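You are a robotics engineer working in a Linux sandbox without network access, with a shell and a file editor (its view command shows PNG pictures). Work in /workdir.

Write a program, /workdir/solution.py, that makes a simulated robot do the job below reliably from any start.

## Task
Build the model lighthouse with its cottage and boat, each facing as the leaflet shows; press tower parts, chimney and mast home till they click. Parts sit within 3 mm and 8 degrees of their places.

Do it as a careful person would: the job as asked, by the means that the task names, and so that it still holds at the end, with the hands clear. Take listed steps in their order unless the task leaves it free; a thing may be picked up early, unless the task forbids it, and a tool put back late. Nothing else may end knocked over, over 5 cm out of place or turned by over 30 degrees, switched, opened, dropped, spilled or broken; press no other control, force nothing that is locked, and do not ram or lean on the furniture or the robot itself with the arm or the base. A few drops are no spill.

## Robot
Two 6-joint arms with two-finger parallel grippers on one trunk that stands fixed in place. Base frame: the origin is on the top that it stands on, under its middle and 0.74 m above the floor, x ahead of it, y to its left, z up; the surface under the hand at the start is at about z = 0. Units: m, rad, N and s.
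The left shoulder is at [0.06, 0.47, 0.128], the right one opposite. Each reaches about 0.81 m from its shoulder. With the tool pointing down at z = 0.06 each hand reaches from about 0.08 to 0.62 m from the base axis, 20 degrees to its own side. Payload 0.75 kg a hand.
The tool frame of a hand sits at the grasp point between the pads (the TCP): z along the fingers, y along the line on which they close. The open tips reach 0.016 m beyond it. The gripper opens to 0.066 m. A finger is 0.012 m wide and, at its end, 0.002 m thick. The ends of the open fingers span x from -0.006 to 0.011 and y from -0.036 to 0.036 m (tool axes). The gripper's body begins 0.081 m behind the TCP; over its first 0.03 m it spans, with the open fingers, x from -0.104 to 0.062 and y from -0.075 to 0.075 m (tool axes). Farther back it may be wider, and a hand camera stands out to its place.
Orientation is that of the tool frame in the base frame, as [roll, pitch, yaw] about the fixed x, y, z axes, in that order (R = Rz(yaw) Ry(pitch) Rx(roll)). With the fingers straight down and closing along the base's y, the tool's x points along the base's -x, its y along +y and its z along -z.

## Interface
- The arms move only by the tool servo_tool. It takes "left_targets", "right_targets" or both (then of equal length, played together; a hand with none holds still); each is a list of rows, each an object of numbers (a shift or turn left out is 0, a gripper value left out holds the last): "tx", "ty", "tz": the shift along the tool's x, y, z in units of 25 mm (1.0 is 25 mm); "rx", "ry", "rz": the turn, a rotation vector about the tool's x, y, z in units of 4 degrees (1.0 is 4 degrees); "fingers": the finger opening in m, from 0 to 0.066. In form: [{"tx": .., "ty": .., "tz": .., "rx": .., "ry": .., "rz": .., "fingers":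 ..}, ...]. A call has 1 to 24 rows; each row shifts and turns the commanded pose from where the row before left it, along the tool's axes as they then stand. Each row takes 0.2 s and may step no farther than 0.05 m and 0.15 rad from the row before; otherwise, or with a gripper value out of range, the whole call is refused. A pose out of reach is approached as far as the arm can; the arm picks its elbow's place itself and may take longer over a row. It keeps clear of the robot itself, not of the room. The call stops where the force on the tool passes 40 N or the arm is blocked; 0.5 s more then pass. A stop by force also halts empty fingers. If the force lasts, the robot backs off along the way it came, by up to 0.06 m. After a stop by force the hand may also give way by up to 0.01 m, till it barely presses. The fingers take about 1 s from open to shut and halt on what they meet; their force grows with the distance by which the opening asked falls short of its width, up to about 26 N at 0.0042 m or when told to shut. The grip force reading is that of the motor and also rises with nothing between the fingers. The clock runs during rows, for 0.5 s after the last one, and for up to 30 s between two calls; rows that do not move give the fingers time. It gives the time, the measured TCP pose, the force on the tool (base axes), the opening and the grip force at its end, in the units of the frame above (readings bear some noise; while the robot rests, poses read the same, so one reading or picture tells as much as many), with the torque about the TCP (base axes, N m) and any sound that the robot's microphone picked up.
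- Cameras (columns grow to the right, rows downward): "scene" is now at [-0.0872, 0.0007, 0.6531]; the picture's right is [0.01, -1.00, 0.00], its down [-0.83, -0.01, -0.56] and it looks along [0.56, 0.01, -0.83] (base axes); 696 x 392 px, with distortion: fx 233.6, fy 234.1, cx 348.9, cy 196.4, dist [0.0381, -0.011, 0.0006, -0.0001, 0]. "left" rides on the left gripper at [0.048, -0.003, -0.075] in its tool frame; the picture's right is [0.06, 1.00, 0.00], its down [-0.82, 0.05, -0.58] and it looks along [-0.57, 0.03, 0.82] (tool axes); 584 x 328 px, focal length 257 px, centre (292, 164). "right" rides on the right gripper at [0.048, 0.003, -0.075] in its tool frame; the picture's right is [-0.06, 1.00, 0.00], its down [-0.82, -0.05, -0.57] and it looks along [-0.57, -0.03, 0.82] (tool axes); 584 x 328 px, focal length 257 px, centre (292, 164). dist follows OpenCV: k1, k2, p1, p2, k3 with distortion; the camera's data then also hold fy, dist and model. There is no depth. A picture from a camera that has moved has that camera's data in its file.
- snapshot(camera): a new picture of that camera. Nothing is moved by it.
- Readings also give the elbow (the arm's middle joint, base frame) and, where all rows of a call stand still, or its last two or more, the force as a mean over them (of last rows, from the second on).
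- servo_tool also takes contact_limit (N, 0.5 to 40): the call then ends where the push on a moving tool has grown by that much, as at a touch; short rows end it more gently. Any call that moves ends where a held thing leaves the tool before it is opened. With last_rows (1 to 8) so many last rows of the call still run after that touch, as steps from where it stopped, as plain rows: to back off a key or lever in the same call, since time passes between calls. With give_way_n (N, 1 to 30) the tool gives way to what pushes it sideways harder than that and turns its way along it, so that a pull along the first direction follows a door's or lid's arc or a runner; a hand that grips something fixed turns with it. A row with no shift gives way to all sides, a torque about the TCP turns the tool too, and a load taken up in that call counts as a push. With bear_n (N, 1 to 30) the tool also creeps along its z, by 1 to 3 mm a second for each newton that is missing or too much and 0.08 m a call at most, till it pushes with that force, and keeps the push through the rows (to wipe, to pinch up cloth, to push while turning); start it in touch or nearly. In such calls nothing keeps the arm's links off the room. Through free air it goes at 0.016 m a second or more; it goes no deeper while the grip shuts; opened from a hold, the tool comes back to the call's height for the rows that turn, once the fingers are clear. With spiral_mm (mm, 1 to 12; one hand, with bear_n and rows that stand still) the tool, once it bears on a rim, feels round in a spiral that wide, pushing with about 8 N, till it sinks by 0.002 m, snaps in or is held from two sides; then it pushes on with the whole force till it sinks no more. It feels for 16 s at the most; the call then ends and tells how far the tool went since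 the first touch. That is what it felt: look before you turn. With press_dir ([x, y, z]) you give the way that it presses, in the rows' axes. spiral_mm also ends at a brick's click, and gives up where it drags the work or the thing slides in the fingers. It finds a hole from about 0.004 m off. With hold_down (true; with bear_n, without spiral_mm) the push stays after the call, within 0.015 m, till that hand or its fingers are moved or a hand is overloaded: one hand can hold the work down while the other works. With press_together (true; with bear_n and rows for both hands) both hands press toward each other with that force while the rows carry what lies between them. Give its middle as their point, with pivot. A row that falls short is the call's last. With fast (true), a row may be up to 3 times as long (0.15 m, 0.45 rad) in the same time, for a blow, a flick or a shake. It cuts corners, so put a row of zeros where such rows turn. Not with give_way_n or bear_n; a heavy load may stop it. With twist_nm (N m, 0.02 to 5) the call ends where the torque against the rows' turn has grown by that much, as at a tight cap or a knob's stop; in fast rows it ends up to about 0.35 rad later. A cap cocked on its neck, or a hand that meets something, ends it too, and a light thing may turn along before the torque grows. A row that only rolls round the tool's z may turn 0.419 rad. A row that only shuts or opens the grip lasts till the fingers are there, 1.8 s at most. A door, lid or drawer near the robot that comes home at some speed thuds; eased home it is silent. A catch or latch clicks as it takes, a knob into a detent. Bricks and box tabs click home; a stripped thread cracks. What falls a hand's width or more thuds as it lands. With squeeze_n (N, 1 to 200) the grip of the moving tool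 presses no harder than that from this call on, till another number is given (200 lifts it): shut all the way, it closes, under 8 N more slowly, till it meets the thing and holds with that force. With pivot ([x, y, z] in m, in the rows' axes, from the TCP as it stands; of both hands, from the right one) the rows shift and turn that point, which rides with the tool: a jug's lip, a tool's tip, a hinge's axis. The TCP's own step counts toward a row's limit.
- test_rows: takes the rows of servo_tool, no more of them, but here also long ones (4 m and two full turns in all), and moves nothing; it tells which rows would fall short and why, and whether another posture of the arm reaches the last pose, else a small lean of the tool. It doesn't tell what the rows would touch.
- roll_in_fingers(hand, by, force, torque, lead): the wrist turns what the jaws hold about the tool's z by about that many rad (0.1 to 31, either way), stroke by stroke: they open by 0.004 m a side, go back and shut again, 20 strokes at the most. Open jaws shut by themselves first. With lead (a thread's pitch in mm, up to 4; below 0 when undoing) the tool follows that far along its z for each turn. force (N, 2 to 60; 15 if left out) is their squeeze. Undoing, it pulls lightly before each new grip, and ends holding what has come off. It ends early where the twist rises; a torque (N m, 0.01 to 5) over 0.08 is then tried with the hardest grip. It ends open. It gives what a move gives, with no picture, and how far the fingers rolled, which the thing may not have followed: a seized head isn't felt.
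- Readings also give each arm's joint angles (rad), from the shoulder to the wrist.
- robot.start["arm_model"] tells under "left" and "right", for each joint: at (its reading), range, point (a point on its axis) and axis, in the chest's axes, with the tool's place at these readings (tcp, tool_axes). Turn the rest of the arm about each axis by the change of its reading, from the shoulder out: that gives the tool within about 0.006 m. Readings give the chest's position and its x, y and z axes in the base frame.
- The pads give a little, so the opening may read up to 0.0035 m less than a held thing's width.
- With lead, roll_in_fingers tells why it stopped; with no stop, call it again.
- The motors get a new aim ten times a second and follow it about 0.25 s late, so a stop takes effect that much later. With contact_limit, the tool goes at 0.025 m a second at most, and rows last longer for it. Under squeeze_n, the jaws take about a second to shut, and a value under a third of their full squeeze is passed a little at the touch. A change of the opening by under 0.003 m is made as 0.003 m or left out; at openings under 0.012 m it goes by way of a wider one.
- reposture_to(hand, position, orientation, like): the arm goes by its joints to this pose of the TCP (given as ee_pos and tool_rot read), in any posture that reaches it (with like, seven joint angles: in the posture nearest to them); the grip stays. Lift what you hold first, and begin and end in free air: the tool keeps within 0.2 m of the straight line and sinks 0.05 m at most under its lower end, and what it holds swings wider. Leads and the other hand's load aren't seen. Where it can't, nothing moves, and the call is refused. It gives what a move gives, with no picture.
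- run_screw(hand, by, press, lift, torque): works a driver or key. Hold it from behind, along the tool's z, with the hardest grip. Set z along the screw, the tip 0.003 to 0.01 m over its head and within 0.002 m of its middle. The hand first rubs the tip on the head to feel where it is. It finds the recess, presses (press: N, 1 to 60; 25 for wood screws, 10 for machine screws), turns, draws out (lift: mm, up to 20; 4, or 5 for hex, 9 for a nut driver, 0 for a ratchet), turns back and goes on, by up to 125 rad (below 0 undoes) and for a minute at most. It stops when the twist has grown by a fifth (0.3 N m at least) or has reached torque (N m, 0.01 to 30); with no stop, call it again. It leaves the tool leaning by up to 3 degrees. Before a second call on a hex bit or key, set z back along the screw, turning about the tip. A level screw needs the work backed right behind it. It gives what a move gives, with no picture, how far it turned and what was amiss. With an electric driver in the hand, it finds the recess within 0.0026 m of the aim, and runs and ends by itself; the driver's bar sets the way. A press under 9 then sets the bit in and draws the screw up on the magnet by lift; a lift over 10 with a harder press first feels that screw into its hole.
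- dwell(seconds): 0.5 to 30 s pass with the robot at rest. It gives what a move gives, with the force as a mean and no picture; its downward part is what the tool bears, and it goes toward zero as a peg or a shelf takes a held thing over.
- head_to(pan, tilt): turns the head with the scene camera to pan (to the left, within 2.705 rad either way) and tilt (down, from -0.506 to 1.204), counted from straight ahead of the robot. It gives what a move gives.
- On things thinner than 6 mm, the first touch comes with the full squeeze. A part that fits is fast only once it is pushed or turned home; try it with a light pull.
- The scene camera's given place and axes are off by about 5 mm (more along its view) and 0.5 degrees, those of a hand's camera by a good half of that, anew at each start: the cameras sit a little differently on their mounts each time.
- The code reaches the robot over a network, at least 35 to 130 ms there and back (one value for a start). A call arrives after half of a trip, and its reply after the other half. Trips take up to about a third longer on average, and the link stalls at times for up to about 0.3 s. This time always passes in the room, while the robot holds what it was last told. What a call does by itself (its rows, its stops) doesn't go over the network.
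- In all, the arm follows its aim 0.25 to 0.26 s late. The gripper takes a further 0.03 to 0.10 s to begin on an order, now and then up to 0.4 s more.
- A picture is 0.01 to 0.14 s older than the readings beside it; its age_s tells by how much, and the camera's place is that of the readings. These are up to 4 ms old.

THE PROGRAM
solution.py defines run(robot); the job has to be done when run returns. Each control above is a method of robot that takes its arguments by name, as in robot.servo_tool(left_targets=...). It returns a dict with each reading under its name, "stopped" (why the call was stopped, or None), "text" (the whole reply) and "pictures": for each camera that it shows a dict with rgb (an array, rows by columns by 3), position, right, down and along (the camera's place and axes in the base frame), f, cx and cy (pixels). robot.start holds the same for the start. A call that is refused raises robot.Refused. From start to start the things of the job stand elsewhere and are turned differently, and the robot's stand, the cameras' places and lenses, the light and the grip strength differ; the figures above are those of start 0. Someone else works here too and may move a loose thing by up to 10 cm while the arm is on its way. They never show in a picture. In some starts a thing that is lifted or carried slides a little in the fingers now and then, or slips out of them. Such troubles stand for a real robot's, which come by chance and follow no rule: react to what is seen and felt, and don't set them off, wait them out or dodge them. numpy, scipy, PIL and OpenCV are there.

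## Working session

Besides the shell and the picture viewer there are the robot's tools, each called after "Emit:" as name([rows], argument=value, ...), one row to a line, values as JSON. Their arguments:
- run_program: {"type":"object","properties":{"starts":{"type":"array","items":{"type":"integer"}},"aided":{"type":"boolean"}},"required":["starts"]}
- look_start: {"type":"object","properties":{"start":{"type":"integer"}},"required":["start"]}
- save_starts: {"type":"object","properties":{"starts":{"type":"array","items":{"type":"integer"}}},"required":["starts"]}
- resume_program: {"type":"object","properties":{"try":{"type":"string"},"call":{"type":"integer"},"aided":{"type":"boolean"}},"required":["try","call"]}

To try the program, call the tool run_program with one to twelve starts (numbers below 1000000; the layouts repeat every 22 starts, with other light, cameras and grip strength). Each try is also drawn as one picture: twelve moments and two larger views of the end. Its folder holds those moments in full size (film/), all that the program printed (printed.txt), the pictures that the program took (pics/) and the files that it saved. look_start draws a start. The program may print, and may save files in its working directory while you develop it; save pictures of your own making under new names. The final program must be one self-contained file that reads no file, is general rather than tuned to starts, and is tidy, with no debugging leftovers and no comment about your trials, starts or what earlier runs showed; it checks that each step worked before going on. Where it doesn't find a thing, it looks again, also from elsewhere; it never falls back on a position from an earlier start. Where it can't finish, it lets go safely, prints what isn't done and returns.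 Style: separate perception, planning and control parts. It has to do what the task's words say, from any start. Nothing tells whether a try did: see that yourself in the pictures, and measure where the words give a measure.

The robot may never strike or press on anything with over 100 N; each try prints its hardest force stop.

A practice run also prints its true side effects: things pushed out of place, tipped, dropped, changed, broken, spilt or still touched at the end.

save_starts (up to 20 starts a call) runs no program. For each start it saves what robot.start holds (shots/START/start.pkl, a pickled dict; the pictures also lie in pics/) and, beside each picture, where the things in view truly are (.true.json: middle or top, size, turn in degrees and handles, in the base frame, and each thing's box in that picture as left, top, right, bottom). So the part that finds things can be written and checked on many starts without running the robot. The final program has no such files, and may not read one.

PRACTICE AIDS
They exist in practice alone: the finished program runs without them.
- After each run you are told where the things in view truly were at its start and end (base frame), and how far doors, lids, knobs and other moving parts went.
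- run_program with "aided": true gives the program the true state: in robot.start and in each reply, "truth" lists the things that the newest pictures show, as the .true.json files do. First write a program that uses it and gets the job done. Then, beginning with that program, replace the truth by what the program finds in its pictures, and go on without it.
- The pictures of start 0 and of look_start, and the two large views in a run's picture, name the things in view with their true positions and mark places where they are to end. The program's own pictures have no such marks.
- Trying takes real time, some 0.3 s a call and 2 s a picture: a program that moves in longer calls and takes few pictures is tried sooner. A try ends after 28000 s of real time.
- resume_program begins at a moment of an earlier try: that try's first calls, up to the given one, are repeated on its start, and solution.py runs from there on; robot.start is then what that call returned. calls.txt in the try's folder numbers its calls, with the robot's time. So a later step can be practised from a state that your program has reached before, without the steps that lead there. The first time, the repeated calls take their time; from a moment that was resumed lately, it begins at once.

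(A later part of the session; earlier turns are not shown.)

View /workdir/pics/b.png

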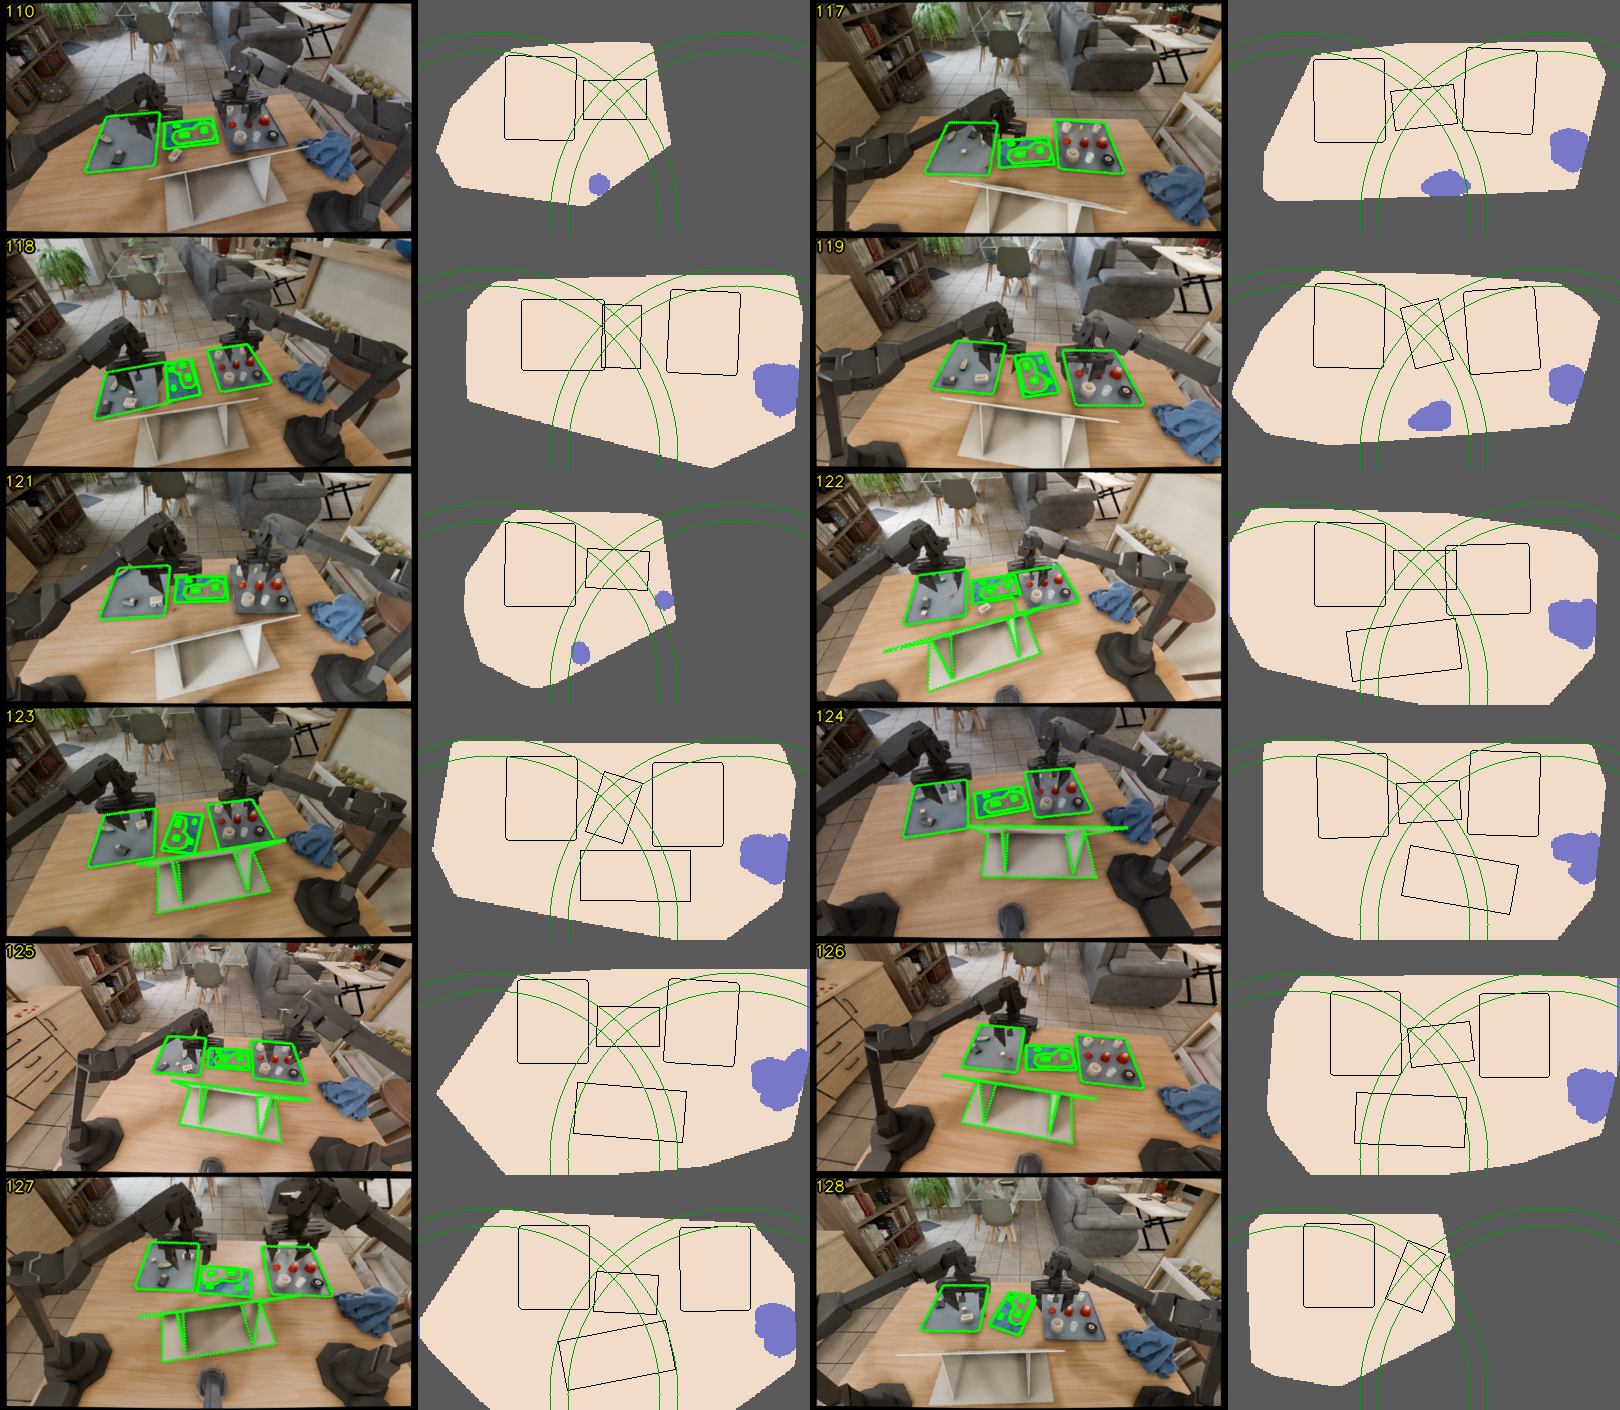

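```bash
cd /workdir && ls && wc -l src/*.py && cat src/00_head.py src/10_frames.py src/20_shapes.py
```

```text
build.py
cases
dev
pics
runs
shots
solution.py
src
start0
tab.py
up.py
    31 src/00_head.py
    78 src/10_frames.py
   326 src/20_shapes.py
    67 src/30_kin.py
   322 src/40_vision.py
   158 src/50_belief.py
   243 src/55_world.py
   208 src/58_search.py
   173 src/60_room.py
   298 src/64_holds.py
   162 src/70_arm.py
   249 src/80_scout.py
   294 src/85_hands.py
   156 src/90_job.py
  2765 total
"""Builds the model lighthouse, its cottage and its boat on the island.

Geometry    frames, the shapes of the kit and the kinematics of the arms
Perception  finds things in pictures and keeps a joint estimate of things, arms and cameras
Planning    chooses grasps, regrasps, viewpoints and collision-free paths
Control     moves the soft arms accurately, picks, fits, presses and checks each part

Lengths are in metres and angles in radians, except in the shapes, which are drawn in millimetres.
"""
from collections import Counter
from contextlib import suppress
from dataclasses import dataclass, field
from functools import lru_cache

import cv2
import numpy as np
from scipy.sparse.csgraph import dijkstra
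from scipy.spatial import ConvexHull
from scipy.spatial.transform import Rotation

MM = 0.001
DEG = np.pi / 180
UP = np.array([0.0, 0.0, 1.0])


class Trouble(Exception):
    """A step did not work."""


class GiveUp(Exception):
    """The job can't be finished."""
# ======================================================================================
# Geometry: frames
# ======================================================================================

def turn(axis, angle):
    """Rotation matrices about the x (0), y (1) or z (2) axis."""
    angle = np.asarray(angle, float)
    i, j = (axis + 1) % 3, (axis + 2) % 3
    out = np.zeros(angle.shape + (3, 3))
    out[..., axis, axis] = 1
    out[..., i, i] = out[..., j, j] = np.cos(angle)
    out[..., j, i] = np.sin(angle)
    out[..., i, j] = -out[..., j, i]
    return out


def frame(position=(0, 0, 0), rotation=np.eye(3)):
    position = np.asarray(position, float)
    out = np.zeros(np.broadcast_shapes(position.shape[:-1], rotation.shape[:-2]) + (4, 4))
    out[..., :3, :3], out[..., :3, 3], out[..., 3, 3] = rotation, position, 1
    return out


def inverse(pose):
    back = np.swapaxes(pose[..., :3, :3], -1, -2)
    return frame(-(back @ pose[..., :3, 3:])[..., 0], back)


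def apply(pose, points):
    return np.asarray(points, float) @ np.swapaxes(pose[..., :3, :3], -1, -2) + (
        pose[:3, 3] if pose.ndim == 2 else pose[..., None, :3, 3])


def shifted(pose, shift):
    return frame(pose[..., :3, 3] + shift, pose[..., :3, :3])


def nudge(pose, step):
    """The pose shifted by step[:3] and turned about its own origin by the rotation vector step[3:]."""
    return frame(pose[:3, 3] + step[:3], cv2.Rodrigues(np.array(step[3:], float))[0] @ pose[:3, :3])


def difference(goal, pose):
    """The step that nudges pose to goal."""
    return np.r_[goal[:3, 3] - pose[:3, 3], Rotation.from_matrix(goal[:3, :3] @ pose[:3, :3].T).as_rotvec()]


def lever(offset):
    """Carries a small step of a rigid body over to a point of it that lies at offset."""
    x, y, z = offset
    out = np.eye(6)
    out[:3, 3:] = [[0, z, -y], [-z, 0, x], [y, -x, 0]]
    return out


def norm(vectors):
    return np.linalg.norm(vectors, axis=-1)


def unit(vectors):
    return vectors / np.maximum(norm(vectors)[..., None], 1e-12)


def heading(pose):
    return np.arctan2(pose[1, 0], pose[0, 0])


def wrap(angle):
    return (angle + np.pi) % (2 * np.pi) - np.pi


def surprise(step, covariance):
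    return step @ np.linalg.solve(covariance, step)


def spread(shift, angle):
    """A 6 x 6 covariance from the standard deviations of shift and angle (numbers or triples)."""
    return np.diag(np.r_[np.ones(3) * shift, np.ones(3) * angle] ** 2)
# ======================================================================================
# Geometry: shapes (millimetres)
# ======================================================================================

PALETTE = {    # logarithms of red / green, blue / green and brightness: their means, then their deviations
    "none": (0, 0, 4.4, 0.7, 0.6, 0.9),
    "table": (0.30, -0.37, 4.58, 0.04, 0.06, 0.25), "tray": (-0.03, 0.03, 4.57, 0.035, 0.03, 0.22),
    "white": (0.08, -0.10, 4.93, 0.05, 0.06, 0.3), "wood": (0.15, -0.19, 5.0, 0.05, 0.07, 0.3),
    "red": (1.4, -0.5, 3.6, 0.5, 0.3, 0.55), "black": (0, 0.02, 3.6, 0.07, 0.07, 0.33),
    "glass": (0, -0.02, 5.05, 0.04, 0.05, 0.17), "yellow": (0.26, -1.2, 4.4, 0.07, 0.45, 0.45),
    "brass": (0.31, -1.0, 4.2, 0.1, 0.35, 0.4), "slate": (0.02, -0.01, 4.05, 0.06, 0.05, 0.3),
    "teal": (-0.8, 0, 3.8, 0.4, 0.06, 0.35), "brown": (0.36, -0.3, 3.6, 0.12, 0.15, 0.35),
    "clay": (0.68, -0.75, 4.25, 0.12, 0.28, 0.38), "navy": (-0.2, 0.22, 3.7, 0.18, 0.14, 0.38),
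    "sea": (-0.49, 0.18, 4.5, 0.14, 0.05, 0.25), "rock": (0.12, -0.17, 4.68, 0.035, 0.04, 0.2),
    "stone": (0.08, -0.09, 4.98, 0.04, 0.04, 0.2), "card": (0.07, -0.11, 4.75, 0.05, 0.07, 0.4)}
MATERIALS = tuple(PALETTE)


def loft(rings, materials):
    """A surface through rings of equally many points, as corners, triangles and their materials."""
    count = len(rings[0])
    if isinstance(materials, str):
        materials = [materials] * (len(rings) - 1)
    a = (np.arange(len(materials))[:, None] * count + np.arange(count)).ravel()
    b = a - a % count + (a + 1) % count
    paint = np.repeat([MATERIALS.index(name) for name in materials], count)
    return np.vstack(rings), np.r_[np.c_[a, b, b + count], np.c_[a, b + count, a + count]], np.r_[paint, paint]


def level(outline, z):
    return np.c_[np.asarray(outline, float), np.full(len(outline), z)]


def lathe(profile, materials, at=(0, 0), count=36):
    angles = np.arange(count) * 2 * np.pi / count
    return loft([level(np.c_[np.cos(angles), np.sin(angles)] * radius + at, z) for radius, z in profile], materials)


def hub(ring):
    return np.tile(np.mean(ring, 0), (len(ring), 1))


def closed(rings, material):
    return loft([hub(rings[0]), *rings, hub(rings[-1])], material)


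def rectangle(width, depth, at=(0, 0)):
    return np.array([(-width, -depth), (width, -depth), (width, depth), (-width, depth)]) / 2 + at


def rounded(width, depth, radius):
    angles = (np.arange(4)[:, None] + np.linspace(0, 1, 5)) * np.pi / 2
    corners = np.array([(1, 1), (-1, 1), (-1, -1), (1, -1)])[:, None] * (width / 2 - radius, depth / 2 - radius)
    return (np.stack([np.cos(angles), np.sin(angles)], -1) * radius + corners).reshape(-1, 2)


def inset(outline, by):
    along = unit(np.roll(outline, -1, 0) - outline)
    inward = np.c_[-along[:, 1], along[:, 0]]
    mitre = inward + np.roll(inward, 1, 0)
    return outline + by * mitre / (mitre * inward).sum(1, keepdims=True)


def prism(outline, low, high, material, chamfer=0.0, drop=None):
    outline, drop = np.asarray(outline, float), chamfer if drop is None else drop
    return closed([level(outline, low), level(outline, high - drop), level(inset(outline, chamfer), high)], material)


def round_peg(radius, low, high, at=(0, 0), count=32):
    return lathe([(0, low), (radius, low), (radius, high - 2), (radius - 1, high), (0, high)], "wood", at, count)


def square_peg(width, depth, low, high, at=(0, 0)):
    return prism(rectangle(width, depth, at), low, high, "wood", 1.3, 1.9)


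def pane(left, right, low, high, y, quarter=0, y_high=None):
    """A painted door or window on the wall that faces -y, turned by so many quarters."""
    y_high = y if y_high is None else y_high
    ring = np.array([(left, y, low), (right, y, low), (right, y_high, high), (left, y_high, high)])
    ring = ring @ turn(2, quarter * np.pi / 2).T
    return loft([ring, hub(ring)], "navy")


class Mesh:
    """Triangles, and the edges among them that can show in a picture."""

    def __init__(self, pieces, soft=False, clear=False):
        self.soft = soft      # its edges are rounded, so only the silhouette is of use
        self.clear = clear    # its far edges show through it
        corners, faces, paints, offset = [], [], [], 0
        for points, triangles, paint in pieces:
            _, first, same = np.unique(np.round(points, 6) + 0.0, axis=0, return_index=True, return_inverse=True)
            corners.append(points * MM)
            faces.append(first[same.ravel()][triangles] + offset)
            paints.append(paint)
            offset += len(points)
        self.corners, faces = np.vstack(corners), np.vstack(faces)
        a, b, c = self.corners[faces.T]
        normals = np.cross(b - a, c - a)
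        real = norm(normals) > 1e-12
        self.faces, self.normals, self.paint = faces[real], unit(normals[real]), np.concatenate(paints)[real]
        self.areas = norm(normals[real]) / 2
        beside = {}
        for index, face in enumerate(self.faces):
            for pair in zip(face, np.roll(face, 1)):
                beside.setdefault((min(pair), max(pair)), []).append(index)
        sides = np.array([(faces[0], faces[-1]) for faces in beside.values()])
        flatness = (self.normals[sides[:, 0]] * self.normals[sides[:, 1]]).sum(1)
        crease = (flatness < 0.55) | (np.ptp(self.paint[sides], axis=1) > 0) | (sides[:, 0] == sides[:, 1])
        keep = crease | (flatness < 0.9999)
        self.edges, self.sides, self.crease = np.array(list(beside))[keep], sides[keep], crease[keep]
        self.turned = np.zeros(len(self.edges), bool)    # the edges that look the same however it is turned about its axis
        self.low, self.high = self.corners.min(0), self.corners.max(0)
        self.middle = (self.low + self.high) / 2
        self.radius = norm(self.corners - self.middle).max()
        self.hull = self.corners[ConvexHull(self.corners).vertices]

    def scatter(self, count):
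        """Points spread evenly over the surface, with their normals and materials."""
        total = np.cumsum(self.areas)
        face = np.searchsorted(total, (np.arange(count) + 0.5) / count * total[-1])
        shares = np.random.default_rng(0).dirichlet((1.5, 1.5, 1.5), count)
        return (self.corners[self.faces[face]] * shares[..., None]).sum(1), self.normals[face], self.paint[face]


def block(width, depth, low, high, at=(0, 0), radius=0.0, pose=np.eye(4)):
    """A collision solid: its frame, its half sizes and the radius of its upright edges."""
    middle = frame(np.array([*at, (low + high) / 2]) * MM)
    return pose @ middle, np.array([width, depth, high - low]) / 2 * MM, radius * MM


def drum(radius, low, high, at=(0, 0)):
    return block(2 * radius, 2 * radius, low, high, at, radius)


@dataclass(eq=False)
class Kind:
    """A piece of the kit: how it looks, where it goes and how it can be held."""
    name: str
    mesh: Mesh
    solids: list
    round: bool = False     # it looks the same at every turn about its axis
    on: str = None          # the piece that it goes onto
    seat: tuple = None      # its place in that piece's frame
    depth: float = 0        # how far it slides on
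    clicks: bool = False
    grips: tuple = ()       # azimuth of the lean (degrees), width, point of contact, how far behind the fingertips
    fold: int = 1           # in so many turns about its axis it looks and fits the same
    spare_grips: tuple = () # less sure ones, for places that the others don't reach
    facings: int = 1        # in so many turns about its axis only its details tell which way it faces
    rise: float = None      # how high over its seat it comes clear, if that is more than the depth
    reversible: bool = False    # both its ends are alike
    stand: str = None       # what it comes standing in
    top: tuple = None       # the opening and the height at which the fingertips press it home
    slippery: bool = False  # they slip off its top easily

    def __post_init__(self):
        self.rise, self.lathed, self.large = self.rise or self.depth, self.round or self.facings > 4, self.mesh.radius > 0.1
        if self.lathed:
            self.mesh.turned = self.mesh.paint[self.mesh.sides[:, 0]] != MATERIALS.index("navy")


ROCK = np.array([(-99.8, 65.6), (-113.7, 39.9), (-111.8, -5.2), (-95.8, -30.2), (-49.1, -33.4), (-22.2, -12.2),
                 (-21.3, -4.3), (29.7, -5.9), (69.6, 6.1), (79.6, 40.1), (61.6, 68.2), (-33.9, 66.5)])
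SEA_TOP, ROCK_TOP, TRAY_FLOOR = 16, 30, 4
TOWER_AT, COTTAGE_AT, BOAT_AT = (-66, 18), (26, 34), (62, -43)


def island_kind():
    sea = rectangle(240, 150)
    pieces = [closed([level(inset(sea, 2), 0), level(sea, 2), level(sea, SEA_TOP - 2), level(inset(sea, 2), SEA_TOP)], "sea"),
              loft([level(ROCK, SEA_TOP), level(ROCK, ROCK_TOP - 2), level(inset(ROCK, 1.4), ROCK_TOP),
                    level(ROCK * 0 + (-45, 25), ROCK_TOP)], "rock"),
              square_peg(22, 22, ROCK_TOP, 40, TOWER_AT), square_peg(36, 18, ROCK_TOP, 38, COTTAGE_AT),
              square_peg(26, 11, SEA_TOP, 23, BOAT_AT)]
    pieces += [prism(rectangle(23, 7.3, (-66, -36.3 - 7.3 * step)), SEA_TOP, 26 - 4 * step, "stone") for step in range(3)]
    return Kind("island", Mesh(pieces), [block(240, 150, 0, SEA_TOP), block(94, 100, 0, ROCK_TOP, (-67, 16), 22),
                                         block(130, 74, 0, ROCK_TOP, (15, 31), 15), block(23, 22, 0, 25, (-66, -43)),
                                         block(22, 22, 0, 40, TOWER_AT), block(36, 18, 0, 38, COTTAGE_AT),
                                         block(26, 11, 0, 23, BOAT_AT)])


def ring_kind(name, material, below, above, peg, on, seat, height=34, door=False):
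    pieces = [lathe([(0, 0), (below, 0), (above, height), (0, height)], material, count=40),
              round_peg(peg, height, height + 10)]
    if door:
        pieces.append(pane(-6.2, 6.2, 2, 25, -below - 0.1, y_high=-below + 1.4))
    grips = [(azimuth, below + above, (0, 0, height * 0.55), 13) for azimuth in (range(0, 360, 15) if door else [0])]
    return Kind(name, Mesh(pieces), [drum(below, 0, height / 2), drum((below + above) / 2, 0, height),
                                     drum(peg, 0, height + 10)], not door, on, seat, 10, True, tuple(grips),
                facings=72 if door else 1, top=(0, height + 10))


def tower_kinds():
    gallery = [lathe([(0, 0), (15.5, 0), (17.1, 9), (27, 9), (27, 20.7), (23.8, 20.7), (23.8, 14), (0, 14)], "black", count=40),
               lathe([(12, 14), (12, 20.5), (11, 22), (4, 22), (4, 14), (0, 14)], ["wood"] * 3 + ["black"] * 2)]
    beacon = [lathe([(0, 0), (1.6, 0), (3.65, 2.2), (3.65, 8.2), (7.45, 8.2), (7.45, 20.5), (4.9, 25.7), (0, 25.7)], "yellow", count=24)]
    glass = [lathe([(12, 0), (15.6, 0), (15.6, 38), (12, 38), (12, 0)], "glass", count=40)]
    dome = [lathe([(0, 0), (11, 0), (11, 6.4), (18.5, 6.4), (19, 14), (18, 16), (15, 21), (10.5, 26), (2.4, 29.6),
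                   (2.4, 35), (3.8, 35.5), (1.8, 40), (0, 40)], ["red"] * 9 + ["brass"] * 3)]
    return [
        ring_kind("foot", "white", 29, 26.6, 13.4, "island", (*TOWER_AT, ROCK_TOP), 38, door=True),
        ring_kind("wide red ring", "red", 26.2, 24, 12.1, "foot", (0, 0, 38)),
        ring_kind("wide white ring", "white", 24.1, 21.8, 10.3, "wide red ring", (0, 0, 34)),
        ring_kind("narrow red ring", "red", 21.1, 18.9, 9.2, "wide white ring", (0, 0, 34)),
        ring_kind("narrow white ring", "white", 19.1, 17.2, 7.4, "narrow red ring", (0, 0, 34)),
        Kind("gallery", Mesh(gallery), [drum(17, 0, 22), drum(27, 9, 21)], True, "narrow white ring", (0, 0, 34), 10, True,
             ((0, 54, (0, 0, 15), 8),), top=(13, 22)),
        Kind("beacon", Mesh(beacon), [drum(3, 0, 8), drum(7.5, 8, 26)], True, "gallery", (0, 0, 14.2), 6.2, False,
             ((0, 15, (0, 0, 17.5), 4),), rise=7.8, stand="holder"),
        Kind("glass", Mesh(glass, clear=True), [drum(15.6, 0, 38)], True, "gallery", (0, 0, 14), 8, True, ((0, 31, (0, 0, 25), 12),),
             rise=27, reversible=True, top=(26.5, 38), slippery=True),
        Kind("dome", Mesh(dome), [drum(11, 0, 26), drum(19, 6.4, 18), drum(4, 0, 40)], True, "glass", (0, 0, 31.6), 6.4, True,
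             ((0, 38, (0, 0, 11.5), 7),), top=(14, 27.5), slippery=True)]


def cottage_kinds():
    walls = [prism(rectangle(52, 34), 0, 27.5, "white"), square_peg(32, 16, 27.5, 35), pane(-4.4, 4.4, 0.3, 17.7, -17.1),
             pane(12, 20, 10.5, 19.2, -17.1), pane(-20, -12, 10.5, 19.2, -17.1)]
    gables = [np.array([(x, -20, 0), (x, 20, 0), (x, 20, 8.5), (x, 0, 22.7), (x, -20, 8.5)]) for x in (-28, 28)]
    stack = np.array([(10, -7, 17.7), (24, -7, 17.7), (24, 0, 22.7), (24, 7, 17.7), (10, 7, 17.7), (10, 0, 22.7)])
    roof = [closed(gables, "slate"), closed([stack, level(stack[:, :2], 28.6)], "white"), round_peg(3, 28.6, 38, (17, 0), 16)]
    chimney = [lathe([(3.5, 8), (3.5, 0), (6.3, 0), (6.3, 16), (3.5, 16), (3.5, 8)], ["black"] + ["clay"] * 3 + ["black"], count=24)]
    return [
        Kind("cottage", Mesh(walls), [block(52, 34, 0, 27.5), block(32, 16, 0, 35)], False, "island", (*COTTAGE_AT, ROCK_TOP),
             8, False, tuple((azimuth, 52 if azimuth % 180 else 34, (0, 0, 17), 11) for azimuth in (0, 90, 180, 270)), facings=2),
        Kind("roof", Mesh(roof), [block(56, 40, 0, 10), block(56, 20, 0, 20), block(14, 14, 0, 28.6, (17, 0)),
                                  drum(3, 0, 38, (17, 0))], False, "cottage", (0, 0, 27.5), 7.5, False,
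             tuple((azimuth, 56, (0, 0, 11), 7) if azimuth % 180 else (azimuth, 40, (0, 0, 6), 4) for azimuth in (0, 90, 180, 270)),
             facings=2),
        Kind("chimney", Mesh(chimney), [drum(6.3, 0, 16)], True, "roof", (17, 0, 28.6), 9.4, True, ((0, 12.6, (0, 0, 9), 4.5),),
             reversible=True, top=(0, 16))]


def boat_kinds():
    side = [(-36, 11), (-22.3, 14), (9.8, 14), (26, 8)]
    plan = np.array([(x, -y) for x, y in side] + [(36, 0)] + side[::-1])
    boat = [loft([level(plan * 0, 0), level(plan, 0), level(plan, 17.5), level(plan * (0.915, 0.86) - (0.3, 0), 17.51),
                  level(plan * 0, 17.51)], ["teal"] * 3 + ["wood"]),
            square_peg(10, 10, 17.5, 24.8, (-19, 0)), round_peg(2.6, 17.5, 27, (13, 0), 16)]
    wheelhouse = [prism(rectangle(18, 18), 0, 18.5, "yellow"), prism(rectangle(20.4, 20.4), 18.5, 20, "white")]
    wheelhouse += [pane(-5.3, 5.3, 10.2, 14.8, -9.1, quarter) for quarter in range(4)]
    mast = [lathe([(0, 0), (6, 0), (6, 16), (2.5, 16), (1.8, 58.4), (3.2, 61), (1.9, 64), (0, 64)],
                  ["brown"] * 4 + ["red"] * 3, count=20)]
    return [
        Kind("boat", Mesh(boat), [block(56, 28, 0, 17.5, (-8, 0), 5), block(30, 14, 0, 17.5, (21, 0), 7),
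                                  block(10, 10, 0, 24.8, (-19, 0)), drum(2.6, 0, 27, (13, 0))], False, "island",
             (*BOAT_AT, SEA_TOP), 7, False, ((0, 28, (-5, 0, 10), 7), (180, 28, (-5, 0, 10), 7)), facings=2,
             spare_grips=tuple((azimuth, 5.2, (13, 0, 23), 2) for azimuth in range(0, 360, 15))),
        Kind("wheelhouse", Mesh(wheelhouse), [block(19, 19, 0, 20)], False, "boat", (-19, 0, 17.5), 7.3, False,
             ((0, 20, (0, 0, 12), 6),), fold=4, spare_grips=((45, 27, (0, 0, 15), 7),)),
        Kind("mast", Mesh(mast), [drum(6, 0, 16), drum(3, 0, 64)], True, "boat", (13, 0, 17.5), 9.5, True,
             ((0, 12, (0, 0, 10), 5),), stand="peg", top=(6, 16))]


def fixture_kinds():
    tray = [loft([level(rounded(*size), z) for *size, z in [(264, 313, 14, 0), (271, 321, 14, 6), (268, 318, 12.5, 13),
                                                           (262, 312, 10, 13), (255, 305, 8, 4), (0, 0, 0, 4)]], "tray")]
    rims = [block(8, 321, 0, 13, (x, 0)) for x in (-131.5, 131.5)] + [block(271, 8, 0, 13, (0, y)) for y in (-156.5, 156.5)]
    slope = frame((0, -0.095, 0), turn(0, -30 * DEG))
    board = prism(rectangle(420, 3), 0, 305, "card")
    leaflet = [prism(rectangle(420, 193), 0, 2, "card"), (apply(slope, board[0] * MM) / MM, *board[1:])]
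    leaflet += [closed([np.array([(x + side, -92, 2), (x + side, 84, 2), (x + side, 22, 200)]) for side in (-1.5, 1.5)], "card")
                for x in (-126, 126)]
    return [Kind("tray", Mesh(tray, soft=True), [block(262, 312, 0, TRAY_FLOOR), *rims]),
            Kind("leaflet", Mesh(leaflet), [block(420, 193, 0, 2), block(420, 4, 0, 305, pose=slope), block(256, 110, 0, 150, (0, 30))]),
            Kind("holder", Mesh([lathe([(0, 0), (9.6, 0), (9.6, 11), (0, 11)], "wood", count=24)]), [drum(9.6, 0, 11)], True),
            Kind("peg", Mesh([round_peg(2.6, 0, 8, count=12)]), [drum(2.6, 0, 8)], True)]


PARTS = tower_kinds() + cottage_kinds() + boat_kinds()    # in the order of the leaflet's steps
KINDS = {kind.name: kind for kind in [island_kind(), *PARTS, *fixture_kinds()]}


def stack(kind):
    """The pieces from the island up to this one."""
    return [] if kind.on is None else stack(KINDS[kind.on]) + [kind]


def lying(kind, down):
    """The pose of a piece on the ground with this direction of its own pointing down."""
    rotation = turn(1, np.arccos(np.clip(-down[2], -1, 1))) @ turn(2, -np.arctan2(down[1], down[0]))
    return frame(-UP * (kind.mesh.hull @ rotation[2]).min(), rotation)


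def distinct(kind, downs, angle):
    """Those of the directions that lie at least an angle apart, allowing for the piece's symmetry."""
    kept = []
    for down in downs:
        if kind.lathed:
            down = np.array([np.hypot(*down[:2]), 0, -abs(down[2]) if kind.reversible else down[2]])
        alike = turn(2, np.arange(kind.fold) * 2 * np.pi / kind.fold) @ down
        if not kept or (alike @ np.transpose(kept)).max() < np.cos(angle):
            kept.append(down)
    return kept


@lru_cache
def rests(kind):
    """The poses in which a piece lies firmly on level ground, upright first."""
    hull = ConvexHull(kind.mesh.hull)
    cones = kind.mesh.hull[hull.simplices] - kind.mesh.middle
    volumes = np.abs(np.linalg.det(cones))
    points = kind.mesh.hull - kind.mesh.middle - volumes @ cones.sum(1) / 4 / volumes.sum()
    rocked = turn(2, np.arange(12) * 30 * DEG) @ turn(1, 16 * DEG) @ -UP
    downs = sorted(hull.equations[:, :3], key=lambda down: (points @ down).max())
    firm = [down for down in downs
            if (points @ (rocked @ lying(kind, down)[:3, :3]).T).max(0).min() > (points @ down).max() - 0.1 * MM]
    return [lying(kind, down) for down in distinct(kind, [-UP] + firm, 25 * DEG)]


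@lru_cache
def tumbles(kind):
    """Poses with every side down, as a piece has that leans on something."""
    heights = np.linspace(-1, 1, 400)
    downs = turn(2, np.arange(400) * 2.4)[:, :, 0] * np.sqrt(1 - heights ** 2)[:, None] + np.outer(heights, UP)
    return [shifted(lying(kind, down), UP * lift) for down in distinct(kind, downs, (15 if kind.lathed else 26) * DEG)
            for lift in (0, 7 * MM)]


def finger_hulls(opening):
    """Convex clouds of points in the tool frame that enclose what a hand's camera sees of its fingers."""
    wedge = [(-2.5, 0, 16), (7.5, 0, 16), (7.5, 1.5, 16), (25, 2, -60), (25, 27, -60), (-14, 2.5, -75), (-14, 90, -75)]
    bar = [(x, y, z) for x, z in ((26, -43), (32, -50), (20, -60)) for y in (6, 30)]
    return [(np.array(cloud) * MM + (0, opening / 2, 0)) * (1, side, 1) for cloud in (wedge, bar) for side in (1, -1)]
```

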